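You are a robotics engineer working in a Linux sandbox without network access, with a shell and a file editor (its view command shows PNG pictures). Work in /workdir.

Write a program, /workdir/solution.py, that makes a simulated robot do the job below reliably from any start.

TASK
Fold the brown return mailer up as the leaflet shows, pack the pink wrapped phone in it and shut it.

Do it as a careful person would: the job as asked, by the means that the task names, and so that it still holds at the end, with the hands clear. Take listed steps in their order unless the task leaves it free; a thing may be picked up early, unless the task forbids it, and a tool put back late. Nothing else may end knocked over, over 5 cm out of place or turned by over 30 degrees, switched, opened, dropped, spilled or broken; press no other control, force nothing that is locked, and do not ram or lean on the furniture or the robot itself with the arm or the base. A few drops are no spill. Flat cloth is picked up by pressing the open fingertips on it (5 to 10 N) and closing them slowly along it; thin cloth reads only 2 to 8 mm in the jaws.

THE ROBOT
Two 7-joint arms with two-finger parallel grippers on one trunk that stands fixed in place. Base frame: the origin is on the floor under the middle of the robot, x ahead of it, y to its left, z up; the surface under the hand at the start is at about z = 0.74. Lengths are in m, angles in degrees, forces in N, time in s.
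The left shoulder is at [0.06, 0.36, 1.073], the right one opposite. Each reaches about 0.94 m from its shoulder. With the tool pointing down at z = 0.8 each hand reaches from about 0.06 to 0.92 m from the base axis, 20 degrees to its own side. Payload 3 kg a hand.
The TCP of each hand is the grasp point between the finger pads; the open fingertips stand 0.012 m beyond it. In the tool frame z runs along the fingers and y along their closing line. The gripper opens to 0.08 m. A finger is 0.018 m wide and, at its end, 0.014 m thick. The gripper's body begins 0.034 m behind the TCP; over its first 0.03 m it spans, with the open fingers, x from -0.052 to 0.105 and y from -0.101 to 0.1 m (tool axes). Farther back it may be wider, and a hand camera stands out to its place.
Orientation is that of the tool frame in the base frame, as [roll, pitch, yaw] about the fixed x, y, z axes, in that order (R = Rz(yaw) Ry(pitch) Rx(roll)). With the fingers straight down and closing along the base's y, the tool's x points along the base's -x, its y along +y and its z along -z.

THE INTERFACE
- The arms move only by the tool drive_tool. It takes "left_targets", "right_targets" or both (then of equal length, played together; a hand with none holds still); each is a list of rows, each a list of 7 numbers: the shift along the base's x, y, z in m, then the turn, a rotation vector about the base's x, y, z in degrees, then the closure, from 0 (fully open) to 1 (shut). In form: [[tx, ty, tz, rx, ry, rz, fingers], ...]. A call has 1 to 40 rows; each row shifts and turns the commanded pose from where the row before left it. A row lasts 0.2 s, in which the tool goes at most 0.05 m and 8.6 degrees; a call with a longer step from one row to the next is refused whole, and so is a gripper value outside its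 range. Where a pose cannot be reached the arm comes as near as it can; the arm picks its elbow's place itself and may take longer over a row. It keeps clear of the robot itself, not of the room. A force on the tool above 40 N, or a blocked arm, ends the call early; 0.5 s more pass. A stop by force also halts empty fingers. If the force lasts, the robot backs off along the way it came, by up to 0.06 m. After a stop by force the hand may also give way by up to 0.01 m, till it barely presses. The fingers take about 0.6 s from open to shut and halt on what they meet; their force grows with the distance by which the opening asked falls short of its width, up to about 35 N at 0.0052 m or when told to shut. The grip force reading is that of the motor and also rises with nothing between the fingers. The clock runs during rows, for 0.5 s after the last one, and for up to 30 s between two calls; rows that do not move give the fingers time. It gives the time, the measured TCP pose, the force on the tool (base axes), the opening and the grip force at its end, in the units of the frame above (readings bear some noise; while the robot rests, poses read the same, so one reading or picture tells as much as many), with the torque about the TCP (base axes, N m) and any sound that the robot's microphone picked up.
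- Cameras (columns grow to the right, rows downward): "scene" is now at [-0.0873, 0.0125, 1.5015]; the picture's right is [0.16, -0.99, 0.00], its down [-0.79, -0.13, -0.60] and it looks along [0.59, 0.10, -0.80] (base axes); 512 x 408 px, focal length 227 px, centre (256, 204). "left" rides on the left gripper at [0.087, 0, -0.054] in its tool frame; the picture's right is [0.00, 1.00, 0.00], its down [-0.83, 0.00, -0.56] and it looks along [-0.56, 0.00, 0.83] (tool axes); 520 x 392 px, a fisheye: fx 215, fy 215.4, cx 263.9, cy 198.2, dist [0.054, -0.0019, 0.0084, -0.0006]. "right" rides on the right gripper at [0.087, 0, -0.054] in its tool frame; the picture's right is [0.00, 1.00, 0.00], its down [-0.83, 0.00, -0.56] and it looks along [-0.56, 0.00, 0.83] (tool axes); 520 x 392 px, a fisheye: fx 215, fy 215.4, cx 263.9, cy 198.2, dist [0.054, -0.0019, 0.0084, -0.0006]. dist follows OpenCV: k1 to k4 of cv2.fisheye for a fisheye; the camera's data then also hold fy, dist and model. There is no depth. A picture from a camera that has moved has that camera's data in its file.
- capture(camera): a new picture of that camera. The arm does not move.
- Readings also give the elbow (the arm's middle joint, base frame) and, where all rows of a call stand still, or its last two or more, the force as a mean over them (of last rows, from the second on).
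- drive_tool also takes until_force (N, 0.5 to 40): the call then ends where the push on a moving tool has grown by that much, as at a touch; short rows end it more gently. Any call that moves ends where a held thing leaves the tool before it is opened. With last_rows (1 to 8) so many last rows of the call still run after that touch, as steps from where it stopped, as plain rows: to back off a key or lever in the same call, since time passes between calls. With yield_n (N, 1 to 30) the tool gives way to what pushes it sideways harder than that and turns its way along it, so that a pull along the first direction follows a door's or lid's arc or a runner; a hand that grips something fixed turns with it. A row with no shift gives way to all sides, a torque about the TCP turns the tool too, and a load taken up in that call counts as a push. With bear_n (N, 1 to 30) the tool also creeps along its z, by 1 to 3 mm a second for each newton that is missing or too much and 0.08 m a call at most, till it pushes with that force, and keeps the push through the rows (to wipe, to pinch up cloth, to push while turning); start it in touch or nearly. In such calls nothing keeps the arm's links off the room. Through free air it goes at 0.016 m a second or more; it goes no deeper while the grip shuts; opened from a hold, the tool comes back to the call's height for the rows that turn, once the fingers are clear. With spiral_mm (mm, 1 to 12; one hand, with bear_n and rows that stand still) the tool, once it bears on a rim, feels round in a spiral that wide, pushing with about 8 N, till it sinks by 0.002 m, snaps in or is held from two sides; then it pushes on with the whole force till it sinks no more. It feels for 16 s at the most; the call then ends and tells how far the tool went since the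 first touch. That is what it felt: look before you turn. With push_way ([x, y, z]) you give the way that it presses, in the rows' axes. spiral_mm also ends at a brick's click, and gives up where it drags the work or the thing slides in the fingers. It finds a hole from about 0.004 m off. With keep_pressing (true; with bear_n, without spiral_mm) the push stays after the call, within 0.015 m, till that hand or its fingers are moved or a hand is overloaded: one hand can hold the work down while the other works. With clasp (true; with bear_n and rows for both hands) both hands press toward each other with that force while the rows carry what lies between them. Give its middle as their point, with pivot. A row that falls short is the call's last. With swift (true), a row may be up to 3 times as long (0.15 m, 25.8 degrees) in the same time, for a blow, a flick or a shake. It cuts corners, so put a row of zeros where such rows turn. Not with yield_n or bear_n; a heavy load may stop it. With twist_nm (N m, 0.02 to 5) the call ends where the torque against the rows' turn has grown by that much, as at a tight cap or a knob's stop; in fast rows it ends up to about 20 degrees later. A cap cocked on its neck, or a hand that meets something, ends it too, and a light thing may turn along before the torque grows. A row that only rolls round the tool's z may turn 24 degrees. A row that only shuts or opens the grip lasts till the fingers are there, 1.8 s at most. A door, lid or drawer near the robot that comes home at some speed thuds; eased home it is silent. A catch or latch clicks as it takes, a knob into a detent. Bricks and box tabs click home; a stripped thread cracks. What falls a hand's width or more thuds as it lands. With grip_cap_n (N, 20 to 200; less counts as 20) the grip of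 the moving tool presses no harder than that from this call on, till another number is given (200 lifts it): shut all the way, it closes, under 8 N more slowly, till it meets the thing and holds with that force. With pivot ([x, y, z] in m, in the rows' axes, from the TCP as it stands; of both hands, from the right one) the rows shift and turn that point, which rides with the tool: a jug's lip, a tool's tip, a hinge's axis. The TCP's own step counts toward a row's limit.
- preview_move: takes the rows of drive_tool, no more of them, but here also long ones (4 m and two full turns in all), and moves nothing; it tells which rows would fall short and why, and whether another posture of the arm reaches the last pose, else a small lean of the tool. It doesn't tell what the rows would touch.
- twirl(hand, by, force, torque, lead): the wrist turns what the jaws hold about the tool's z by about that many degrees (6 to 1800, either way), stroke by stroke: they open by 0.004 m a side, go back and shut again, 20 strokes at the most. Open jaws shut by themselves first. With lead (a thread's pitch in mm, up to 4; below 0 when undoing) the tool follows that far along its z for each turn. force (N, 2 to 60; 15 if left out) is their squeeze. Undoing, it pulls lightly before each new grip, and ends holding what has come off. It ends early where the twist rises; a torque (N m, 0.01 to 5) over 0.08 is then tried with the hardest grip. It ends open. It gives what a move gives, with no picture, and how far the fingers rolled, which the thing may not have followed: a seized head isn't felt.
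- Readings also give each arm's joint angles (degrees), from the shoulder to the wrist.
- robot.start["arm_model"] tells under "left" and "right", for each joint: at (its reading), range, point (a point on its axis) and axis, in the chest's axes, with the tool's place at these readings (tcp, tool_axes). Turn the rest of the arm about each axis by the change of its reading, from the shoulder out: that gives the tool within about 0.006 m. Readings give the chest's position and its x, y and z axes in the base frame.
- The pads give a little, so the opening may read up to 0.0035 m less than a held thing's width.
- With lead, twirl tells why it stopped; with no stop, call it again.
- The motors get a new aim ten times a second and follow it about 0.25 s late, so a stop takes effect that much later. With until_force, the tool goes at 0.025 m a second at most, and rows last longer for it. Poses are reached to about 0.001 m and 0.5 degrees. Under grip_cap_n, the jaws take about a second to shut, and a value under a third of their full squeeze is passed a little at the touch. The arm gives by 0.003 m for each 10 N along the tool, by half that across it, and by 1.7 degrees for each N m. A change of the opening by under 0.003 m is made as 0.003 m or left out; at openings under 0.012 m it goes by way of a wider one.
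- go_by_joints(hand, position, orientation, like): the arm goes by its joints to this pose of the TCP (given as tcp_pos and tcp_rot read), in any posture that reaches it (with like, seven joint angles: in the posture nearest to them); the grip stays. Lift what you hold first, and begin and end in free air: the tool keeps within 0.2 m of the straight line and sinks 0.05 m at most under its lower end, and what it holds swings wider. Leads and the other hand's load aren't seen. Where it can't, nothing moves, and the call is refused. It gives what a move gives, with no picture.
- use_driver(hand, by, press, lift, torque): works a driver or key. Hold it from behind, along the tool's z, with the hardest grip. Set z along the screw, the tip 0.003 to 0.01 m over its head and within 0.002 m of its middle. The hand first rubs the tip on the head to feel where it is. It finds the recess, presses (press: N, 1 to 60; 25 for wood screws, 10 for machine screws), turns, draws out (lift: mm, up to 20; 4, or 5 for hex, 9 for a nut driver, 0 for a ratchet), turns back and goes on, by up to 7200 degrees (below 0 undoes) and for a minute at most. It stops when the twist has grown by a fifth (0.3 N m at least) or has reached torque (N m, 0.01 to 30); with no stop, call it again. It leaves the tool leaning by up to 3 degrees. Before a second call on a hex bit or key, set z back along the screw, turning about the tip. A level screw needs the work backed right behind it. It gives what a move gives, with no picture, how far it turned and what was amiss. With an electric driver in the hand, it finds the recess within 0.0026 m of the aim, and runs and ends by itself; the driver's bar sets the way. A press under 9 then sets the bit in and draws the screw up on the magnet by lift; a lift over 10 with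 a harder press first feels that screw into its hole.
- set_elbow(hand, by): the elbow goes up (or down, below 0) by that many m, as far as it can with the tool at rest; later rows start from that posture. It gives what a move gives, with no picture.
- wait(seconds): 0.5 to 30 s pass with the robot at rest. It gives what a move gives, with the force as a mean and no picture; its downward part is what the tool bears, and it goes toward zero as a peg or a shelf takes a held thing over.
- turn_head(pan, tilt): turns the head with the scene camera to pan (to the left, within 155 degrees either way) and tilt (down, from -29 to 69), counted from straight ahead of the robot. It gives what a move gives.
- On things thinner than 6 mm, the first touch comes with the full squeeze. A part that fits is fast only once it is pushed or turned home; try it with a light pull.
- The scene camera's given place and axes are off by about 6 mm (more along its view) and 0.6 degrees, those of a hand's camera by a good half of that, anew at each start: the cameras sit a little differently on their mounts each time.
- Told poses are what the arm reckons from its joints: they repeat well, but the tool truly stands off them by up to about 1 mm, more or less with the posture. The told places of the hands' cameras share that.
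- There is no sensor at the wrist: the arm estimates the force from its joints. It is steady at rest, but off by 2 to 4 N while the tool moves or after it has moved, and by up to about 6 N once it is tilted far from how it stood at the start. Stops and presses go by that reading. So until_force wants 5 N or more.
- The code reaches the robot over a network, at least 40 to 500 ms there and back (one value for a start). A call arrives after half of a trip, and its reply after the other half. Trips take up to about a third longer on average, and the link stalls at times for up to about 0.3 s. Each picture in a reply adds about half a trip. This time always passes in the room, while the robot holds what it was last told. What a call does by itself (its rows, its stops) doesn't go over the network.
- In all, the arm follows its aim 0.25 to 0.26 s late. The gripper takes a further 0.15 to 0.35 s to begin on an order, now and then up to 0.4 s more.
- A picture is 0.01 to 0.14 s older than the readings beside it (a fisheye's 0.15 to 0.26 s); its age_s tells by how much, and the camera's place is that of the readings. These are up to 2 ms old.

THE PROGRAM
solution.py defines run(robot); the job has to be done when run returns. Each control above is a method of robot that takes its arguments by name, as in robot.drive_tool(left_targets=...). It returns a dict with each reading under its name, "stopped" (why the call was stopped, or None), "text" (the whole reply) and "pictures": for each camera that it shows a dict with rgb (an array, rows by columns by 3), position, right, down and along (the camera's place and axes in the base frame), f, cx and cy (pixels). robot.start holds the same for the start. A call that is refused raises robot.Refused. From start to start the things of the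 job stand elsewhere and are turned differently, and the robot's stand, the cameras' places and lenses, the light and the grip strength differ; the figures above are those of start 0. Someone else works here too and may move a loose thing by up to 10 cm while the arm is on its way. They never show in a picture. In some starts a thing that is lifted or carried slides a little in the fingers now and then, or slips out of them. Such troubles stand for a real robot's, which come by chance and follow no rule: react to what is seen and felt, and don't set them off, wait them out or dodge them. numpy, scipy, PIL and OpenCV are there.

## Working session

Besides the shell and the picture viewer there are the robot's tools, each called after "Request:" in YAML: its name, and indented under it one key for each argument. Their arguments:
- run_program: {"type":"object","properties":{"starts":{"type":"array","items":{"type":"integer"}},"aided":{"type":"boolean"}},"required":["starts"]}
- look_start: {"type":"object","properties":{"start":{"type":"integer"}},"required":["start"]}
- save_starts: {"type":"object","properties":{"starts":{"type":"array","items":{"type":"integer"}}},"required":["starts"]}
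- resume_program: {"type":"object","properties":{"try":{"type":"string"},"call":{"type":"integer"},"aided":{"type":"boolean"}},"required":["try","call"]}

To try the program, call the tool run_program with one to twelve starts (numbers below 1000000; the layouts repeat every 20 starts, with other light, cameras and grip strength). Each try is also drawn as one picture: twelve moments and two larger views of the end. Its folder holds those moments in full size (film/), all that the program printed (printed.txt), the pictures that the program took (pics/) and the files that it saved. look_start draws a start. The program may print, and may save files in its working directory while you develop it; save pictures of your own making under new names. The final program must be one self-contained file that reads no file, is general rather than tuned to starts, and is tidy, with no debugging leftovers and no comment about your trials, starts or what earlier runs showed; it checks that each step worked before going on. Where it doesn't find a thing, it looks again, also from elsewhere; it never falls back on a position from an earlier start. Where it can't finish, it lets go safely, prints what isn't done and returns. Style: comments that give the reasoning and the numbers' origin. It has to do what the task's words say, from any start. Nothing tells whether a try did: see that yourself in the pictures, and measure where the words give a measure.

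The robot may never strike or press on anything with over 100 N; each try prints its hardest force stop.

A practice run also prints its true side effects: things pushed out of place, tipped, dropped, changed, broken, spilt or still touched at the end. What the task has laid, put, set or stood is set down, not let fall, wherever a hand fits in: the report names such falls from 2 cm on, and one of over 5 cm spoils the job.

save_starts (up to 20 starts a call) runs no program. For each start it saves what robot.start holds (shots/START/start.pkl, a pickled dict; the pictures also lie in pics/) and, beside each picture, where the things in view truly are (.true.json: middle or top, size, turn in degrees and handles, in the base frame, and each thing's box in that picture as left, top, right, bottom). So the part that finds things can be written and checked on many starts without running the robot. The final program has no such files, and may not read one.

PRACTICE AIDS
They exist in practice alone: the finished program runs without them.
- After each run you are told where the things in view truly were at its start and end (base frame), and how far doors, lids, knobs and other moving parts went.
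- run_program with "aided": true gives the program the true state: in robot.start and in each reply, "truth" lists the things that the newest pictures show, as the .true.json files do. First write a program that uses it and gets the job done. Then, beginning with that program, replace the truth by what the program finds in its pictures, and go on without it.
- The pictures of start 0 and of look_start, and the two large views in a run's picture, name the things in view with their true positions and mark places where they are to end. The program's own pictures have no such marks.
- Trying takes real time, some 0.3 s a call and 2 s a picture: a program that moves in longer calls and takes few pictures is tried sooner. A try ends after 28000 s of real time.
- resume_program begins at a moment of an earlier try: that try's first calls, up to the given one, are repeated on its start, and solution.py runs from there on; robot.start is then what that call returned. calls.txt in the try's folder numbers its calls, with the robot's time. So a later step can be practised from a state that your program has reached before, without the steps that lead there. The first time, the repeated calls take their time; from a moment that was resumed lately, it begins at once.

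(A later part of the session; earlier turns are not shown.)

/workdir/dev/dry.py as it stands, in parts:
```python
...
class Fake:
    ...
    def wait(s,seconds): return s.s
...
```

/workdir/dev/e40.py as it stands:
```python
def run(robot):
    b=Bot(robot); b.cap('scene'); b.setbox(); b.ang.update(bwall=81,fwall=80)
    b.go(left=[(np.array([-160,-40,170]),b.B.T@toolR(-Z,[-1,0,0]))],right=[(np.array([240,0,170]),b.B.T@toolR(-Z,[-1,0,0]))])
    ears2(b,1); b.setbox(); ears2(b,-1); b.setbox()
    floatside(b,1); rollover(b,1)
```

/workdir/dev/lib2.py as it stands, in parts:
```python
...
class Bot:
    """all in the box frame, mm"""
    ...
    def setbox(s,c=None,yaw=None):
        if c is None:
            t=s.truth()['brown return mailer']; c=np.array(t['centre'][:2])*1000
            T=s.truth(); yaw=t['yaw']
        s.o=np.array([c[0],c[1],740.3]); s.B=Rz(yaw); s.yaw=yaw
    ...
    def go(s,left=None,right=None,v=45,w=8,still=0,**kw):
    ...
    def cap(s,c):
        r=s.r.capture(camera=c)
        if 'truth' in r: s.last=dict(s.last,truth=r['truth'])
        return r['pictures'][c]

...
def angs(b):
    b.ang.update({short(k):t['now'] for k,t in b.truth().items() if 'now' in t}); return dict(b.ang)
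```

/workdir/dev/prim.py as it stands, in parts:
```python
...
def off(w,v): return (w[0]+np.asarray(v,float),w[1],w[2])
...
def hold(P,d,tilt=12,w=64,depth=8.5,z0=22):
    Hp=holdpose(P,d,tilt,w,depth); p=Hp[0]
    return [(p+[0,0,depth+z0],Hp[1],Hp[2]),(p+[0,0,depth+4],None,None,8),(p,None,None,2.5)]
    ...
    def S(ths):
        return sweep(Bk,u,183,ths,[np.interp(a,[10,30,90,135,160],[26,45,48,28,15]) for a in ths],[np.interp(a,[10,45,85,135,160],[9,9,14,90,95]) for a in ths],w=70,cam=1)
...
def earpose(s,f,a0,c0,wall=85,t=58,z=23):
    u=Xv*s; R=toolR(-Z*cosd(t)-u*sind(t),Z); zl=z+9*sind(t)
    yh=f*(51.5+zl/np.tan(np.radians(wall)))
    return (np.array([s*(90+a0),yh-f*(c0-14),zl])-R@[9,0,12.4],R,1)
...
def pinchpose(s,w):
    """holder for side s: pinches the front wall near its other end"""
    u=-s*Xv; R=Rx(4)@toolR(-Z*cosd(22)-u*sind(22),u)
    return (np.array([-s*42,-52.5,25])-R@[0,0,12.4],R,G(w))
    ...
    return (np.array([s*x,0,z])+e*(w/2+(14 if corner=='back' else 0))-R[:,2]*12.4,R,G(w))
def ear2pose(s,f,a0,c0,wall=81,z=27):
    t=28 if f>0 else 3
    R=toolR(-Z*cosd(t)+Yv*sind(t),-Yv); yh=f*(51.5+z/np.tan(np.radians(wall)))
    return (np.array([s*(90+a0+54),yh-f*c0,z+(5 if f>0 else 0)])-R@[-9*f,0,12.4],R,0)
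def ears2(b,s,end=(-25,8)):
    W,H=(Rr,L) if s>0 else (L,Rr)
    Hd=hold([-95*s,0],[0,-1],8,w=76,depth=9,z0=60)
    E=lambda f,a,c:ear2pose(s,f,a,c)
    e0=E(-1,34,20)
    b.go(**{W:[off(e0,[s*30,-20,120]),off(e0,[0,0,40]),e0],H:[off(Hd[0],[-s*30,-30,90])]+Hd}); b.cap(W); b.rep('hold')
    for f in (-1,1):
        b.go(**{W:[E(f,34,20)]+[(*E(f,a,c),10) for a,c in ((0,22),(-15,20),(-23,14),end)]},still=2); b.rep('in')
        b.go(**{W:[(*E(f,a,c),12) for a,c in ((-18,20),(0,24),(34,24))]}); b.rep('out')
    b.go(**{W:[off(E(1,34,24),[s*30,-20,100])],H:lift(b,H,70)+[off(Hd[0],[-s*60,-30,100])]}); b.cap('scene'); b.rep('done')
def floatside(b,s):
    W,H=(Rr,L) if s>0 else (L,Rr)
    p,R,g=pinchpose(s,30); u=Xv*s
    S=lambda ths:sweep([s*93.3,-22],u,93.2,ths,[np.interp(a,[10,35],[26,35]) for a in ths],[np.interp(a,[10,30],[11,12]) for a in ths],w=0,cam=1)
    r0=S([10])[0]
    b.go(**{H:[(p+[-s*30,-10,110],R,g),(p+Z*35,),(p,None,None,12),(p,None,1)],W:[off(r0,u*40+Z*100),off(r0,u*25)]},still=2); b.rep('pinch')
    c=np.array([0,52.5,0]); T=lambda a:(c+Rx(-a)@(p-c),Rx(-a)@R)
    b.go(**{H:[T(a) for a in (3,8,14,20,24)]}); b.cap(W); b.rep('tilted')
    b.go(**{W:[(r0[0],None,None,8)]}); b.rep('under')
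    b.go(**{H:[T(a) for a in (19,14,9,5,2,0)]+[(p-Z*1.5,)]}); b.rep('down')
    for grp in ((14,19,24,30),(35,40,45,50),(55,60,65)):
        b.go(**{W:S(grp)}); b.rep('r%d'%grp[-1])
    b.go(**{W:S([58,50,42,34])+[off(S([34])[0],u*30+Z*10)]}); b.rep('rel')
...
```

Request:
resume_program:
  try: "056_start17"
  call: 64
  aided: true

```text
start 17: the program ran to its end; ended at 215 s after 19 calls; force stops 1, the hardest at 40 N; side effects: none; picture: runs/060_start17/film.png
truly, at the start (base frame, m): brown return mailer middle [0.426, 0.065, 0.741], turned -17.0 degrees; pink wrapped phone middle [0.539, -0.114, 0.751], turned 156.0 degrees; brown return mailer inside top [0.427, 0.068, 0.743], turned -17.0 degrees; red front shell middle [0.564, -0.318, 0.751], turned -90.0 degrees; white keypad middle [0.424, -0.318, 0.756], turned -90.0 degrees; brown return mailer right front ear middle [0.512, -0.038, 0.741], turned to -0.0 degrees (shut 90.0, open 0.0); green keypad board middle [0.564, -0.403, 0.754], turned -90.0 degrees; small display middle [0.424, -0.403, 0.755], turned -90.0 degrees; large parts board middle [0.507, -0.403, 0.746], turned -90.0 degrees; brown return mailer front wall middle [0.405, -0.006, 0.741], turned to 0.0 degrees (shut 90.0, open 0.0); brown return mailer tuck flap middle [0.49, 0.27, 0.741], turned to -0.0 degrees (shut 90.0, open 0.0); brown return mailer right inner wall middle [0.586, 0.016, 0.741], turned to 0.0 degrees (shut 90.0, open 0.0); brown return mailer right wall top middle [0.562, 0.023, 0.741], turned to 0.0 degrees (shut 90.0, open 0.0); brown return mailer lid middle [0.469, 0.205, 0.741], turned to -0.0 degrees (shut 90.0, open 0.0); brown return mailer right outer wall middle [0.537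, 0.03, 0.741], turned to -0.0 degrees (shut 90.0, open 0.0); brown return mailer left lid wing middle [0.376, 0.235, 0.741], turned to 0.0 degrees (shut 90.0, open 0.0)
truly, at the end (base frame, m): brown return mailer middle [0.461, 0.104, 0.741], turned -94.0 degrees; pink wrapped phone middle [0.618, -0.12, 0.751], turned 153.0 degrees; brown return mailer inside top [0.465, 0.104, 0.743], turned -94.0 degrees; brown return mailer right inner wall middle [0.448, -0.062, 0.742], turned to -0.0 degrees (shut 90.0, open 0.0); brown return mailer left front ear middle [0.428, 0.201, 0.77], turned to 80.6 degrees (shut 90.0, open 0.0); brown return mailer front wall middle [0.4, 0.109, 0.762], turned to 66.4 degrees (shut 90.0, open 0.0); brown return mailer right wall top middle [0.45, -0.037, 0.742], turned to -0.0 degrees (shut 90.0, open 0.0); brown return mailer right outer wall middle [0.452, -0.011, 0.742], turned to 0.0 degrees (shut 90.0, open 0.0); brown return mailer left outer wall middle [0.47, 0.22, 0.742], turned to 0.6 degrees (shut 90.0, open 0.0); brown return mailer left back ear middle [0.505, 0.196, 0.768], turned to 77.8 degrees (shut 90.0, open 0.0); brown return mailer left wall top middle [0.472, 0.246, 0.742], turned to -0.9 degrees (shut 90.0, open 0.0); brown return mailer right front ear middle [0.413, 0.015, 0.77], turned to 81.7 degrees (shut 90.0, open 0.0); brown return mailer right back ear middle [0.491, 0.008, 0.768], turned to 80.8 degrees (shut 90.0, open 0.0); brown return mailer back wall middle [0.519, 0.1, 0.763], turned to 72.3 degrees (shut 90.0, open 0.0); brown return mailer left inner wall middle [0.474, 0.271, 0.742], turned to 0.9 degrees (shut 90.0, open 0.0); brown return mailer lid middle [0.535, 0.099, 0.833], turned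 to 6.7 degrees (shut 90.0, open 0.0)
truly, parts that move: brown return mailer right front ear turns from 90 (shut) to 0 (open) degrees: -0 at the start, -0 to 157.5 on the way, 81.7 at the end; brown return mailer front wall turns from 90 (shut) to 0 (open) degrees: 0 at the start, 0 to 79.1 on the way, 66.4 at the end; brown return mailer tuck flap turns from 90 (shut) to 0 (open) degrees: -0 at the start, -0.5 to -0 on the way, -0.5 at the end; brown return mailer right inner wall turns from 90 (shut) to 0 (open) degrees: 0 at the start, 0 to 0 on the way, -0 at the end; brown return mailer right wall top turns from 90 (shut) to 0 (open) degrees: 0 at the start, 0 to 0.1 on the way, -0 at the end; brown return mailer lid turns from 90 (shut) to 0 (open) degrees: -0 at the start, -0 to 7 on the way, 6.7 at the end; brown return mailer right outer wall turns from 90 (shut) to 0 (open) degrees: -0 at the start, -0 to -0 on the way, 0 at the end; brown return mailer left lid wing turns from 90 (shut) to 0 (open) degrees: 0 at the start, 0 to 0.1 on the way, 0.1 at the end
hold l:-96,7,16 F-1,-4,24 w76 r:178,-28,40 F1,0,-1 w80 Lbear=68 Lfear=64 Rbear=62 Rfear=61 bwall=81 fwall=79 | 1,-0,1 0 0
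in l:-96,7,16 F-1,-4,24 w76 r:119,-39,40 F1,1,-1 w80 Rfear=157 | 1,-0,1 0 0
out l:-96,7,16 F-1,-4,24 w76 r:178,-24,41 F0,0,-0 w80 Rfear=81 fwall=71 | 1,-0,1 0 0
in l:-96,7,16 F-1,-4,24 w76 r:119,34,39 F2,-0,-1 w80 Rbear=154 bwall=72 | 1,-0,1 0 0
out l:-96,7,16 F-1,-4,25 w76 r:178,18,40 F1,1,-1 w80 Rbear=80 | 1,-0,1 0 0
done l:-155,-23,177 F2,0,-2 w76 r:208,-2,139 F1,1,-1 w80  | 1,-0,1 0 0
hold l:-178,-28,40 F-0,-0,-1 w80 r:94,8,16 F3,-4,19 w75  | -1,0,1 0 0
in l:-120,-40,41 F1,-0,-2 w80 r:94,8,16 F3,-4,19 w75 Lfear=155 fwall=67 | -1,0,1 0 0
out l:-179,-25,40 F2,-1,-1 w80 r:94,8,16 F3,-4,19 w75 Lfear=80 | -1,0,1 0 0
in l:-120,33,39 F2,-2,0 w80 r:94,8,16 F3,-4,19 w75 Lbear=149 bwall=67 | -1,0,1 0 0
out l:-178,17,39 F3,-1,-0 w80 r:94,8,16 F3,-3,18 w75 Lbear=77 | -1,0,1 0 0
done l:-208,-2,139 F2,-2,-2 w80 r:155,-23,176 F-0,0,-1 w76 lid=7 | -1,0,1 0 0
   !! ['stopped in row 17 (right hand): the force on the tool passed its limit at 40 N (the readings are from after the stop); the commanded pose is now the measured one']
STOPPED stopped in row 17 (right hand): the force on the tool passed its limit at 40 N (the readings are from after the stop); the commanded pose is now the measured one
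```

```bash
cd /workdir; ls runs/060_start17/film; tail -3 runs/060_start17/calls.txt; python3 -c "
import cv2
im=cv2.imread('runs/060_start17/film.png'); print(im.shape)
a=cv2.imread(sorted(__import__('glob').glob('runs/060_start17/film/*.png'))[-1]); print(a.shape)
cv2.imwrite('tmp/a.png',cv2.resize(a[100:300,120:400],None,fx=3,fy=3,interpolation=cv2.INTER_CUBIC))"
```

```text
00_169s.png
01_171s.png
02_171s.png
03_183s.png
04_193s.png
05_193s.png
06_193s.png
07_193s.png
08_207s.png
09_211s.png
10_211s.png
11_215s.png
81 211.1 s drive_tool
82 211.2 s capture
83 215.2 s drive_tool
(1000, 1280, 3)
(400, 640, 3)
```

View /workdir/tmp/a.png

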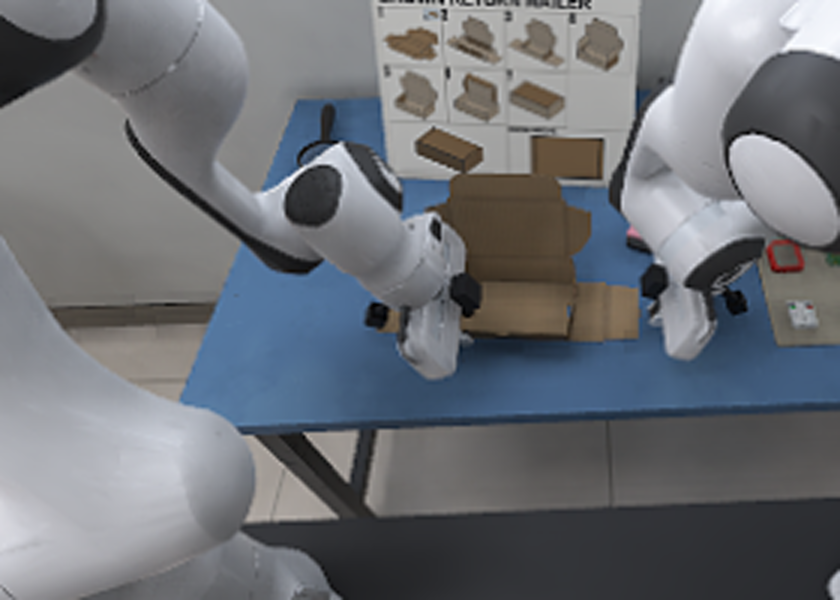

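```bash
cd /workdir; python3 - <<'E'
s=open('dev/prim.py').read()
s=s.replace("def ear2pose(s,f,a0,c0,wall=81,z=27):\n    t=28 if f>0 else 3","def ear2pose(s,f,a0,c0,wall=81):\n    t=28 if f>0 else 3; z=22 if f>0 else 12")
s=s.replace("def ears2(b,s,end=(-25,8))","def ears2(b,s,end=(-31,8))")
s=s.replace("((0,22),(-15,20),(-23,14),end)","((0,24),(-18,25),(-28,16),end)").replace("((-18,20),(0,24),(34,24))","((-22,22),(0,26),(34,24))")
s=s.replace("Hd=hold([-95*s,0]","Hd=hold([-100*s,0]")
s=s.replace("p,R,g=pinchpose(s,30); u=Xv*s","p,R,g=pinchpose(s,48); u=Xv*s")
s=s.replace("r0=S([10])[0]","r0=S([13])[0]").replace("W:[off(r0,u*40+Z*100),off(r0,u*25)]","W:[off(r0,u*40+Z*100),off(r0,u*25+Z*25),(*off(r0,u*25),8)]")
s=s.replace("(3,8,14,20,24)","(3,8,14,20,26)")
open('dev/prim.py','w').write(s)
E
cat dev/lib2.py dev/prim.py dev/e40.py > solution.py
```

```text
(no output)
```

Request:
resume_program:
  try: "056_start17"
  call: 64
  aided: true

```text
start 17: the program ran to its end; ended at 254 s after 48 calls; force stops 0; side effects: return box front is still touched; return box right side is still touched; return box right inner is still touched; picture: runs/061_start17/film.png
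truly, at the start (base frame, m): brown return mailer middle [0.426, 0.065, 0.741], turned -17.0 degrees; pink wrapped phone middle [0.539, -0.114, 0.751], turned 156.0 degrees; brown return mailer inside top [0.427, 0.068, 0.743], turned -17.0 degrees; red front shell middle [0.564, -0.318, 0.751], turned -90.0 degrees; white keypad middle [0.424, -0.318, 0.756], turned -90.0 degrees; brown return mailer right front ear middle [0.512, -0.038, 0.741], turned to -0.0 degrees (shut 90.0, open 0.0); green keypad board middle [0.564, -0.403, 0.754], turned -90.0 degrees; small display middle [0.424, -0.403, 0.755], turned -90.0 degrees; large parts board middle [0.507, -0.403, 0.746], turned -90.0 degrees; brown return mailer front wall middle [0.405, -0.006, 0.741], turned to 0.0 degrees (shut 90.0, open 0.0); brown return mailer tuck flap middle [0.49, 0.27, 0.741], turned to -0.0 degrees (shut 90.0, open 0.0); brown return mailer right inner wall middle [0.586, 0.016, 0.741], turned to 0.0 degrees (shut 90.0, open 0.0); brown return mailer right wall top middle [0.562, 0.023, 0.741], turned to 0.0 degrees (shut 90.0, open 0.0); brown return mailer lid middle [0.469, 0.205, 0.741], turned to -0.0 degrees (shut 90.0, open 0.0); brown return mailer right outer wall middle [0.537, 0.03, 0.741], turned to -0.0 degrees (shut 90.0, open 0.0); brown return mailer left lid wing middle [0.376, 0.235, 0.741], turned to 0.0 degrees (shut 90.0, open 0.0)
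truly, at the end (base frame, m): brown return mailer middle [0.411, 0.111, 0.797], turned -81.0 degrees; pink wrapped phone middle [0.618, -0.12, 0.751], turned 153.0 degrees; brown return mailer inside top [0.414, 0.112, 0.794], turned -81.0 degrees; brown return mailer right front ear middle [0.43, 0.026, 0.845], turned to 87.1 degrees (shut 90.0, open 0.0); brown return mailer right wall top middle [0.468, 0.019, 0.828], turned to 33.9 degrees (shut 90.0, open 0.0); brown return mailer right inner wall middle [0.462, 0.041, 0.826], turned to 83.1 degrees (shut 90.0, open 0.0); brown return mailer front wall middle [0.402, 0.115, 0.855], turned to 81.2 degrees (shut 90.0, open 0.0); brown return mailer right outer wall middle [0.446, 0.018, 0.816], turned to 76.6 degrees (shut 90.0, open 0.0); brown return mailer left front ear middle [0.4, 0.205, 0.83], turned to 86.9 degrees (shut 90.0, open 0.0); brown return mailer right back ear middle [0.466, 0.026, 0.786], turned to 85.0 degrees (shut 90.0, open 0.0); brown return mailer left outer wall middle [0.393, 0.225, 0.788], turned to 2.2 degrees (shut 90.0, open 0.0); brown return mailer right lid wing middle [0.542, 0.033, 0.792], turned to 0.2 degrees (shut 90.0, open 0.0); brown return mailer left back ear middle [0.436, 0.209, 0.771], turned to 80.1 degrees (shut 90.0, open 0.0); brown return mailer left wall top middle [0.389, 0.251, 0.786], turned to 0.7 degrees (shut 90.0, open 0.0); brown return mailer back wall middle [0.458, 0.116, 0.758], turned to 75.5 degrees (shut 90.0, open 0.0); brown return mailer lid middle [0.525, 0.129, 0.783], turned to 6.9 degrees (shut 90.0, open 0.0)
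truly, parts that move: brown return mailer right front ear turns from 90 (shut) to 0 (open) degrees: -0 at the start, -0 to 166.6 on the way, 87.1 at the end; brown return mailer front wall turns from 90 (shut) to 0 (open) degrees: 0 at the start, 0 to 87 on the way, 81.2 at the end; brown return mailer tuck flap turns from 90 (shut) to 0 (open) degrees: -0 at the start, -0.5 to -0 on the way, -0.5 at the end; brown return mailer right inner wall turns from 90 (shut) to 0 (open) degrees: 0 at the start, 0 to 123.7 on the way, 83.1 at the end; brown return mailer right wall top turns from 90 (shut) to 0 (open) degrees: 0 at the start, 0 to 66.6 on the way, 33.9 at the end; brown return mailer lid turns from 90 (shut) to 0 (open) degrees: -0 at the start, -0 to 7 on the way, 6.9 at the end; brown return mailer right outer wall turns from 90 (shut) to 0 (open) degrees: -0 at the start, -0 to 90.9 on the way, 76.6 at the end; brown return mailer left lid wing turns from 90 (shut) to 0 (open) degrees: 0 at the start, 0 to 0.1 on the way, 0.1 at the end
,-1 w80 r:100,8,16 F5,-4,19 w76  | 0,0,1 0 0
in l:-113,-37,26 F2,-0,-1 w80 r:100,8,16 F5,-3,19 w76 Lfear=167 | -1,0,1 0 0
out l:-178,-23,25 F1,-2,-1 w80 r:100,8,16 F5,-3,19 w76 Lfear=87 | -1,0,1 0 0
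in l:-113,32,34 F2,-1,-2 w80 r:99,8,16 F4,-2,18 w76 Lbear=155 bwall=69 | -1,1,1 0 0
out l:-178,17,34 F4,-1,-2 w80 r:99,8,16 F5,-2,19 w76 Lbear=80 | -1,1,1 0 0
done l:-208,-3,134 F2,-1,-1 w80 r:161,-23,176 F1,1,-1 w76 lid=7 | -1,1,1 0 0
pinch l:-47,-54,38 F2,-0,2 w3 r:218,-21,17 F-0,-0,-1 w0 bwall=71 fwall=86 | -2,-1,2 0 0
tilted l:-47,-28,79 F-1,0,0 w3 r:218,-22,18 F-1,0,-1 w0  | -1,5,24 0 25
under l:-47,-28,80 F-1,-0,0 w3 r:194,-21,17 F-0,0,-0 w0  | -1,5,24 0 25
down l:-47,-54,39 F-3,-1,8 w3 r:194,-21,18 F1,-0,-1 w0 Rinn=3 Rout=7 Rtop=4 | -2,0,2 1 0
r30 l:-47,-54,39 F-1,-0,5 w3 r:183,-21,42 F2,-0,-0 w0 Rinn=10 Rout=17 Rtop=11 | -2,0,2 1 0
r50 l:-47,-54,39 F-0,-0,6 w3 r:162,-22,67 F0,1,-3 w0 Rinn=7 Rout=41 Rtop=8 | -2,0,2 0 0
r65 l:-47,-54,39 F-1,-1,9 w3 r:144,-22,79 F1,1,-2 w0 Rout=57 | -1,0,2 0 0
rel l:-46,-54,39 F-0,-0,12 w3 r:209,-21,57 F-1,0,-1 w0 Rinn=1 Rout=25 Rtop=1 | -1,-1,2 0 0
ready l:-46,-54,39 F4,-1,8 w3 r:228,0,33 F-0,0,-2 w44  | -1,-1,2 0 0
a44 l:-47,-55,39 F0,-2,8 w3 r:196,0,60 F-0,1,-1 w44 Rinn=3 Rout=41 Rtop=4 | -1,-1,2 0 0
a66 l:-47,-54,39 F4,-2,11 w3 r:169,0,84 F2,0,-1 w44 Rinn=6 Rout=59 Rtop=7 | -1,-1,2 0 0
a90 l:-47,-55,39 F2,-2,7 w3 r:131,-0,97 F3,0,-1 w44 Rbear=87 Rfear=88 Rout=84 | -1,-1,2 0 0
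p30 l:-47,-54,38 F2,-2,9 w3 r:112,1,93 F2,-1,0 w44 Rbear=91 Rfear=90 Rinn=12 Rout=90 Rtop=15 | -2,0,2 1 0
p60 l:-47,-54,38 F0,-2,10 w3 r:95,1,81 F3,1,1 w44 Rbear=95 Rtop=47 | -2,0,2 1 0
p90 l:-47,-54,38 F0,-1,10 w3 r:81,0,61 F2,0,2 w44 Rbear=102 Rfear=92 Rinn=26 Rtop=66 bwall=73 | -2,0,1 1 0
z38 l:-47,-54,38 F0,-1,9 w3 r:80,1,51 F0,0,2 w44 Rbear=99 Rfear=97 Rinn=54 Rtop=58 | -2,0,1 1 0
z26 l:-47,-54,38 F-0,-1,10 w3 r:77,1,40 F0,-1,2 w36 Rbear=93 Rfear=89 Rinn=79 Rtop=52 | -2,0,1 1 0
z18 l:-47,-54,38 F0,-1,9 w3 r:78,1,34 F-0,-1,9 w30 Rinn=95 Rtop=47 | -2,0,1 1 0
loose l:-47,-54,38 F1,-1,-0 w26 r:79,1,32 F-0,-0,5 w29 Rbear=90 Rinn=100 Rtop=46 fwall=83 | -2,0,1 1 0
16 l:-47,-54,38 F1,-1,-0 w26 r:80,1,32 F1,-1,4 w19 Rinn=113 bwall=74 | -6,0,1 0 0
shut l:-47,-54,38 F1,-1,-0 w26 r:80,1,31 F1,-0,4 w10 Rinn=123 Rtop=51 | -9,0,1 0 0
open l:-47,-54,38 F1,-1,-0 w26 r:80,1,32 F0,0,-0 w30 Rinn=105 Rout=88 Rtop=41 bwall=77 | -2,0,1 0 0
up l:-47,-55,125 F1,-2,0 w26 r:81,0,120 F1,1,-1 w30 Lout=2 Rbear=85 Rfear=87 Rinn=83 Rout=76 Rtop=33 fwall=81 | -0,-46,57 9 60
```

```bash
cd /workdir; head -7 runs/061_start17/printed.txt | cut -c1-200; cat > dev/e41.py <<'E'
def run(robot):
    b=Bot(robot); b.cap('left'); b.setbox()
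    E=lambda f,a,c:earpose(-1,f,a,c,81); W=L
    def st(tag): print(tag,b.last['t'],{k:round(v,1) for k,v in angs(b).items() if k in('Lfear','fwall','Rfear','bwall')})
    st('start')
    for T in (0,10,30,60,120):
        b.go(**{W:[(*E(-1,-11,46),10)]})
        for k in range(0,T,30): b.last=robot.wait(seconds=min(30,T-k))
        st('held %d'%T)
        b.go(**{W:[(*E(-1,40,46),12)]}); st('  set')
    for k in range(3): b.last=robot.wait(seconds=30); st('rest')
E
cat dev/lib2.py dev/prim.py dev/e41.py > solution.py
```

```text
hold l:-101,6,16 F-2,-5,24 w76 r:178,-25,25 F1,0,-1 w80 Lbear=68 Lfear=64 Rbear=62 Rfear=61 bwall=81 fwall=79 | 1,-0,1 0 0
in l:-101,6,16 F-2,-4,25 w76 r:113,-37,25 F1,1,-1 w80 Rfear=166 fwall=74 | 1,-0,1 0 0
out l:-101,6,16 F-2,-4,24 w76 r:178,-21,26 F1,0,-0 w80 Rfear=87 | 1,-0,1 0 0
in l:-101,7,16 F-2,-4,24 w76 r:114,33,34 F1,-0,-0 w80 Rbear=160 bwall=73 | 1,-0,1 0 0
out l:-101,7,16 F-2,-4,24 w76 r:178,17,34 F0,2,-1 w80 Rbear=83 | 1,-0,1 0 0
done l:-160,-24,176 F1,-1,-1 w76 r:208,-3,134 F1,1,-1 w80  | 1,-0,1 0 0
hold l:-178,-26,25 F2,1,-1 w80 r:100,8,16 F5,-4,19 w76  | 0,0,1 0 0
```

Request:
resume_program:
  try: "055_start17"
  call: 59
  aided: true

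```text
start 17: the program ran to its end; ended at 493 s after 22 calls; force stops 0; side effects: return box is still touched; picture: runs/062_start17/film.png
truly, at the start (base frame, m): brown return mailer middle [0.426, 0.065, 0.741], turned -17.0 degrees; pink wrapped phone middle [0.539, -0.114, 0.751], turned 156.0 degrees; brown return mailer inside top [0.427, 0.068, 0.743], turned -17.0 degrees; red front shell middle [0.564, -0.318, 0.751], turned -90.0 degrees; white keypad middle [0.424, -0.318, 0.756], turned -90.0 degrees; brown return mailer right front ear middle [0.512, -0.038, 0.741], turned to -0.0 degrees (shut 90.0, open 0.0); green keypad board middle [0.564, -0.403, 0.754], turned -90.0 degrees; small display middle [0.424, -0.403, 0.755], turned -90.0 degrees; large parts board middle [0.507, -0.403, 0.746], turned -90.0 degrees; brown return mailer front wall middle [0.405, -0.006, 0.741], turned to 0.0 degrees (shut 90.0, open 0.0); brown return mailer tuck flap middle [0.49, 0.27, 0.741], turned to -0.0 degrees (shut 90.0, open 0.0); brown return mailer right inner wall middle [0.586, 0.016, 0.741], turned to 0.0 degrees (shut 90.0, open 0.0); brown return mailer right wall top middle [0.562, 0.023, 0.741], turned to 0.0 degrees (shut 90.0, open 0.0); brown return mailer lid middle [0.469, 0.205, 0.741], turned to -0.0 degrees (shut 90.0, open 0.0); brown return mailer right outer wall middle [0.537, 0.03, 0.741], turned to -0.0 degrees (shut 90.0, open 0.0); brown return mailer left lid wing middle [0.376, 0.235, 0.741], turned to 0.0 degrees (shut 90.0, open 0.0)
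truly, at the end (base frame, m): brown return mailer middle [0.458, 0.113, 0.741], turned -90.0 degrees; pink wrapped phone middle [0.618, -0.12, 0.751], turned 153.0 degrees; brown return mailer left wall top middle [0.457, 0.254, 0.742], turned to -0.2 degrees (shut 90.0, open 0.0); brown return mailer left inner wall middle [0.457, 0.279, 0.742], turned to 0.2 degrees (shut 90.0, open 0.0); brown return mailer left outer wall middle [0.457, 0.229, 0.742], turned to 0.1 degrees (shut 90.0, open 0.0); brown return mailer left front ear middle [0.419, 0.209, 0.768], turned to 72.8 degrees (shut 90.0, open 0.0); brown return mailer back wall middle [0.512, 0.113, 0.764], turned to 81.9 degrees (shut 90.0, open 0.0); brown return mailer front wall middle [0.4, 0.112, 0.763], turned to 72.5 degrees (shut 90.0, open 0.0); brown return mailer right back ear middle [0.494, 0.013, 0.765], turned to 62.0 degrees (shut 90.0, open 0.0); brown return mailer left back ear middle [0.514, 0.225, 0.762], turned to -6.2 degrees (shut 90.0, open 0.0); brown return mailer right front ear middle [0.419, 0.012, 0.768], turned to 61.6 degrees (shut 90.0, open 0.0); brown return mailer right outer wall middle [0.459, -0.003, 0.742], turned to 0.0 degrees (shut 90.0, open 0.0); brown return mailer lid middle [0.516, 0.113, 0.836], turned to 7.4 degrees (shut 90.0, open 0.0); brown return mailer left lid wing middle [0.516, 0.211, 0.838], turned to 0.1 degrees (shut 90.0, open 0.0); brown return mailer right wall top middle [0.459, -0.029, 0.742], turned to -0.0 degrees (shut 90.0, open 0.0); brown return mailer right inner wall middle [0.459, -0.054, 0.741], turned to 0.0 degrees (shut 90.0, open 0.0)
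truly, parts that move: brown return mailer right front ear turns from 90 (shut) to 0 (open) degrees: -0 at the start, -0 to 61.7 on the way, 61.6 at the end; brown return mailer front wall turns from 90 (shut) to 0 (open) degrees: 0 at the start, 0 to 81.2 on the way, 72.5 at the end; brown return mailer tuck flap turns from 90 (shut) to 0 (open) degrees: -0 at the start, -0 to -0 on the way, -0 at the end; brown return mailer right inner wall turns from 90 (shut) to 0 (open) degrees: 0 at the start, 0 to 0 on the way, 0 at the end; brown return mailer right wall top turns from 90 (shut) to 0 (open) degrees: 0 at the start, 0 to 0 on the way, -0 at the end; brown return mailer lid turns from 90 (shut) to 0 (open) degrees: -0 at the start, -0 to 7.4 on the way, 7.4 at the end; brown return mailer right outer wall turns from 90 (shut) to 0 (open) degrees: -0 at the start, -0 to -0 on the way, 0 at the end; brown return mailer left lid wing turns from 90 (shut) to 0 (open) degrees: 0 at the start, 0 to 0.1 on the way, 0.1 at the end
start 160.5 {'Lfear': 126.9, 'fwall': 81.2, 'bwall': 81.9, 'Rfear': 61.7}
held 0 161.4 {'Lfear': 125.4, 'fwall': 81.2, 'bwall': 81.9, 'Rfear': 61.7}
  set 163.0 {'Lfear': 66.3, 'fwall': 77.7, 'bwall': 81.9, 'Rfear': 61.7}
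held 10 175.4 {'Lfear': 122.1, 'fwall': 77.4, 'bwall': 81.9, 'Rfear': 61.7}
  set 177.0 {'Lfear': 70.0, 'fwall': 76.4, 'bwall': 81.9, 'Rfear': 61.7}
held 30 209.4 {'Lfear': 123.7, 'fwall': 75.5, 'bwall': 81.9, 'Rfear': 61.7}
  set 211.0 {'Lfear': 71.7, 'fwall': 74.9, 'bwall': 81.9, 'Rfear': 61.7}
held 60 273.9 {'Lfear': 124.0, 'fwall': 75.0, 'bwall': 81.9, 'Rfear': 61.7}
  set 275.5 {'Lfear': 72.1, 'fwall': 73.7, 'bwall': 81.9, 'Rfear': 61.7}
held 120 399.6 {'Lfear': 124.7, 'fwall': 73.6, 'bwall': 81.9, 'Rfear': 61.6}
  set 401.2 {'Lfear': 72.8, 'fwall': 72.5, 'bwall': 81.9, 'Rfear': 61.6}
rest 431.8 {'Lfear': 72.8, 'fwall': 72.5, 'bwall': 81.9, 'Rfear': 61.6}
rest 462.4 {'Lfear': 72.8, 'fwall': 72.5, 'bwall': 81.9, 'Rfear': 61.6}
rest 493.0 {'Lfear': 72.8, 'fwall': 72.5, 'bwall': 81.9, 'Rfear': 61.6}
```

```bash
cd /workdir; ls; ls dev; cat dev/lib2.py
```

```text
dev
pics
runs
shots
solution.py
start0
tmp
cam.py
dry.py
e1.py
e10.py
e11.py
e12.py
e13.py
e14.py
e15.py
e16.py
e17.py
e18.py
e19.py
e2.py
e20.py
e21.py
e22.py
e23.py
e24.py
e25.py
e26.py
e27.py
e28.py
e29.py
e3.py
e30.py
e31.py
e32.py
e33.py
e34.py
e35.py
e36.py
e37.py
e38.py
e39.py
e4.py
e40.py
e41.py
e5.py
e6.py
e7.py
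e8.py
e9.py
fk.py
geo3.py
lib0.py
lib1.py
lib2.py
prim.py
import numpy as np, cv2, json, pickle
from scipy.spatial.transform import Rotation as Rot, Slerp
np.set_printoptions(precision=1,suppress=True,linewidth=200)
def rpy2R(r): return Rot.from_euler('xyz', r, degrees=True).as_matrix()
def unit(v):
    v=np.asarray(v,float); return v/np.linalg.norm(v)
def toolR(z, x):
    z=unit(z); x=np.asarray(x,float); x=unit(x-z*(x@z)); return np.column_stack([x,np.cross(z,x),z])
def Rz(a): return Rot.from_euler('z',a,degrees=True).as_matrix()
def Ry(a): return Rot.from_euler('y',a,degrees=True).as_matrix()
def Rx(a): return Rot.from_euler('x',a,degrees=True).as_matrix()
def sind(a): return np.sin(np.radians(a))
def cosd(a): return np.cos(np.radians(a))
L,Rr='left','right'
SHORT={'left ':'L','right ':'R','front ':'f','back ':'b','outer wall':'out','inner wall':'inn','wall top':'top','lid wing':'wing','tuck flap':'tuck'}
def short(n):
    n=n.replace('brown return mailer ','')
    for k,v in SHORT.items(): n=n.replace(k,v)
    return n
# ---- clearance model (mm) ----
def hand_boxes(w):
    h=w/2
    B=[('body',(-32,32,-102,102,-100,-44)),('body',(-22,22,-102,102,-44,-34)),('bbox',(-52,-26,-17,17,-83,-42)),
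       ('cam',(30,105,-18,18,-80,-44)),('l7',(-46,46,-46,46,-160,-100)),('l6',(-55,55,-55,55,-270,-160))]
    for s in (1,-1):
        y=sorted((s*h,s*(h+14))); B.append(('tip',(-9,9,y[0],y[1],-6,12.4)))
        y=sorted((s*(h+4),s*(h+26))); B.append(('fing',(-10.5,10.5,y[0],y[1],-34,-6)))
    return B
def box_pts(b,st=7):
    ax=[np.linspace(b[2*i],b[2*i+1],max(2,int((b[2*i+1]-b[2*i])/st)+2)) for i in range(3)]
    G=np.stack(np.meshgrid(*ax,indexing='ij'),-1); m=np.zeros(G.shape[:3],bool)
    m[[0,-1]]=True; m[:,[0,-1]]=True; m[:,:,[0,-1]]=True
    return G[m]
_HC={}
def hand_pts(w):
    k=round(w)
    if k not in _HC:
        P=[];N=[]
        for n,b in hand_boxes(k):
            p=box_pts(b,4 if n in('tip','fing') else 9)
            if n in('l7','l6'):
                r=np.hypot(p[:,0],p[:,1]); p[:,:2]*=np.minimum(1,b[1]/np.maximum(r,1e-6))[:,None]
            P.append(p); N+=[n]*len(p)
        _HC[k]=(np.vstack(P),np.array(N))
    return _HC[k]
def hand_sdf(Q,w):
    best=np.full(len(Q),1e9); nm=np.zeros(len(Q),int); B=hand_boxes(w)
    for i,(n,b) in enumerate(B):
        lo=np.array(b[::2],float); hi=np.array(b[1::2],float)
        d=np.maximum(lo-Q,Q-hi)
        if n in('l7','l6'): d=np.column_stack([np.hypot(Q[:,0],Q[:,1])-b[1],d[:,2]])
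        s=np.linalg.norm(np.maximum(d,0),axis=1)+np.minimum(d.max(1),0)
        nm[s<best]=i; best=np.minimum(best,s)
    return best,[B[i][0] for i in nm]
def hand_gap(a,b):
    P,N=hand_pts(a[2]); Q=(a[0]+P@a[1].T-b[0])@b[1]
    d,nm=hand_sdf(Q,b[2]); i=d.argmin(); return d[i],N[i],nm[i]
def table_gap(a):
    P,N=hand_pts(a[2]); z=a[0][2]+P@a[1][2]; m=~np.isin(N,('tip',)); i=np.where(m)[0][z[m].argmin()]; return z[i],N[i]
def card_panels(A):
    """name -> (origin, R, polygon in the panel's plane); panel v axis runs away from the hinge, z is its inner normal"""
    g=lambda k:A.get(k,0.0)
    out={'base':(np.array([0,0,1.5]),np.eye(3),[(-93.3,-51.5),(93.3,-51.5),(93.3,51.5),(-93.3,51.5)])}
    def add(n,par,p,yaw,poly):
        o,R,_=out[par]; out[n]=(o+R@[p[0],p[1],0],R@Rz(yaw)@Rx(g(n)),poly)
    rect=lambda h,d:[(-h,0),(h,0),(h,d),(-h,d)]
    add('fwall','base',(0,-51.5),180,rect(90,44)); add('bwall','base',(0,51.5),0,rect(90,45))
    add('lid','bwall',(0,45),0,rect(82,100)); add('tuck','lid',(0,100),0,rect(76,39))
    for s,n in ((-1,'L'),(1,'R')):
        add(n+'out','base',(s*93.3,0),-90*s,rect(51,45.1)); add(n+'top',n+'out',(0,45.1),0,rect(50,6.8)); add(n+'inn',n+'top',(0,6.8),0,rect(48,41.3))
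        ear=[(1.6,0),(42.6,0),(42.6,22),(28,46),(1.6,46)]
        add(n+'bear','bwall',(s*90,0),-90*s,[(-s*u,v) for u,v in ear])
        add(n+'fear','fwall',(-s*90,0),90*s,[(s*u,v) for u,v in ear])
        add(n+'wing','lid',(s*82,0),-90*s,[(-s*u,v) for u,v in [(4,0),(94,0),(94,34),(45,34),(20,22)]])
    return out
_PC={}
def card_pts(A):
    res={}
    for n,(o,R,poly) in card_panels(A).items():
        if n not in _PC:
            pl=np.array(poly,np.float32); lo,hi=pl.min(0),pl.max(0)
            G=np.stack(np.meshgrid(np.arange(lo[0],hi[0],5.),np.arange(lo[1],hi[1],5.)),-1).reshape(-1,2)
            G=G[[cv2.pointPolygonTest(pl,(float(x),float(y)),False)>=0 for x,y in G]]
            E=np.vstack([np.linspace(pl[i],pl[(i+1)%len(pl)],int(np.linalg.norm(pl[i]-pl[(i+1)%len(pl)])/3)+2) for i in range(len(pl))])
            _PC[n]=np.column_stack([np.vstack([G,E]),np.zeros(len(G)+len(E))])
        res[n]=o+_PC[n]@R.T
    return res
def card_gaps(a,A,lim=6):
    out={}
    for n,P in card_pts(A).items():
        d,nm=hand_sdf((P-a[0])@a[1],a[2]); i=d.argmin()
        if d[i]-1.5<lim: out[n]=(round(d[i]-1.5,1),nm[i])
    return out
def fi(v): return ','.join('%.0f'%x for x in v)
class Bot:
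    """all in the box frame, mm"""
    def __init__(s, robot):
        s.r=robot; s.last=robot.start
        s.p={h:np.array(s.last[h+'_tcp_pos'])*1000 for h in (L,Rr)}
        s.R={h:rpy2R(s.last[h+'_tcp_rot']) for h in (L,Rr)}
        s.g={h:float(np.clip(1-s.last[h+'_gripper_width']/0.08,0,1)) for h in (L,Rr)}
        s.o=np.array([0,0,740.3]); s.B=np.eye(3); s.ang={}; s.shown={}
    def truth(s): return {t['name']:t for t in s.last.get('truth',[])}
    def setbox(s,c=None,yaw=None):
        if c is None:
            t=s.truth()['brown return mailer']; c=np.array(t['centre'][:2])*1000
            T=s.truth(); yaw=t['yaw']
        s.o=np.array([c[0],c[1],740.3]); s.B=Rz(yaw); s.yaw=yaw
    def cur(s,h): return s.B.T@(s.p[h]-s.o), s.B.T@s.R[h]
    def meas(s,h): return s.B.T@(np.array(s.last[h+'_tcp_pos'])*1000-s.o), s.B.T@rpy2R(s.last[h+'_tcp_rot'])
    def F(s,h): return s.B.T@np.array(s.last[h+'_ft_force'])
    def rowsto(s,h,wps,v,w):
        rows=[]; p0,R0,g0=s.p[h],s.R[h],s.g[h]
        for wp in wps:
            p=s.o+s.B@np.asarray(wp[0],float) if wp[0] is not None else p0
            R=s.B@wp[1] if len(wp)>1 and wp[1] is not None else R0
            g=wp[2] if len(wp)>2 and wp[2] is not None else g0
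            d=p-p0; rv=Rot.from_matrix(R@R0.T).as_rotvec(degrees=True)
            vv=wp[3] if len(wp)>3 else v
            n=max(1,int(np.ceil(max(np.linalg.norm(d)/vv,np.linalg.norm(rv)/w)-1e-6)))
            rows+=[[*map(float,d/n/1000),*map(float,rv/n),float(g)] for _ in range(n)]
            p0,R0,g0=p,R,g
        return rows,(p0,R0,g0)
    def go(s,left=None,right=None,v=45,w=8,still=0,**kw):
        rows={}; st={h:[s.p[h].copy(),s.R[h].copy(),s.g[h]] for h in (L,Rr)}
        for h,wps in ((L,left),(Rr,right)):
            if wps is not None:
                rows[h],(s.p[h],s.R[h],s.g[h])=s.rowsto(h,wps,v,w)
        n=max(map(len,rows.values()))+still
        for h in rows: rows[h]+=[[0,0,0,0,0,0,s.g[h]]]*(n-len(rows[h]))
        s.check(st,rows,n)
        for i in range(0,n,40):
            s.last=s.r.drive_tool(**{h+'_targets':rows[h][i:i+40] for h in rows},**kw)
            extra=[l for l in s.last['text'].split('\n') if l and not l.startswith(('t:','left_','right_','chest','head','left joints','right joints','stops so far'))]
            if extra: print('   !!',extra)
            if s.last['stopped'] or any('out of reach' in e for e in extra):
                print('STOPPED',s.last['stopped'])
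                for h in rows: s.p[h]=np.array(s.last[h+'_tcp_pos'])*1000; s.R[h]=rpy2R(s.last[h+'_tcp_rot'])
                if not kw.get('until_force'): raise SystemExit
                break
        return s.last
    def check(s,st,rows,n):
        worst=(99,); tab=(99,)
        for i in range(n):
            for h in rows:
                r=rows[h][i]; st[h]=[st[h][0]+np.array(r[:3])*1000,Rot.from_rotvec(r[3:6],degrees=True).as_matrix()@st[h][1],r[6]]
            if i%2 and i!=n-1: continue
            H={h:(st[h][0]-s.o,st[h][1],80*(1-st[h][2])) for h in st}
            if np.linalg.norm(H[L][0]-H[Rr][0])<300: worst=min(worst,(*hand_gap(H[L],H[Rr]),i))
            for h in rows: tab=min(tab,(*table_gap(H[h]),h,i))
        if worst[0]<3: print('   ## hands %.0f %s %s row %d'%worst)
        if tab[0]<-3: print('   ## table %.0f %s %s row %d'%tab)
    def sync(s,*hs):
        for h in hs: s.p[h]=np.array(s.last[h+'_tcp_pos'])*1000
    def mv(s,h,wps,**kw): return s.go(**{h:wps},**kw)
    def rep(s,tag='',hs=(L,Rr),only=None):
        T=s.truth(); a={short(k):int(t['now']) for k,t in T.items() if 'now' in t and abs(t['now']-s.shown.get(k,0))>1.5}
        s.shown.update({k:t['now'] for k,t in T.items() if short(k) in a})
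        m=T.get('brown return mailer'); angs(s)
        bx=(fi(s.B.T@(np.array(m['centre'])*1000-s.o)),round(m['yaw']-s.yaw),m['tilt']) if m else ''
        print(tag,*[f"{h[0]}:{fi(s.meas(h)[0])} F{fi(s.F(h))} w{s.last[h+'_gripper_width']*1000:.0f}" for h in hs],' '.join('%s=%d'%kv for kv in sorted(a.items())),'|',*bx)
    def cap(s,c):
        r=s.r.capture(camera=c)
        if 'truth' in r: s.last=dict(s.last,truth=r['truth'])
        return r['pictures'][c]

def dn(x,y,z,R=None,g=None): return [([x,y,z+22],R,g,25),([x,y,z+7],None,None,8),([x,y,z],None,None,1.5)]
def at(P,R,loc): return np.asarray(P,float)-R@np.asarray(loc,float)
def angs(b):
    b.ang.update({short(k):t['now'] for k,t in b.truth().items() if 'now' in t}); return dict(b.ang)
```

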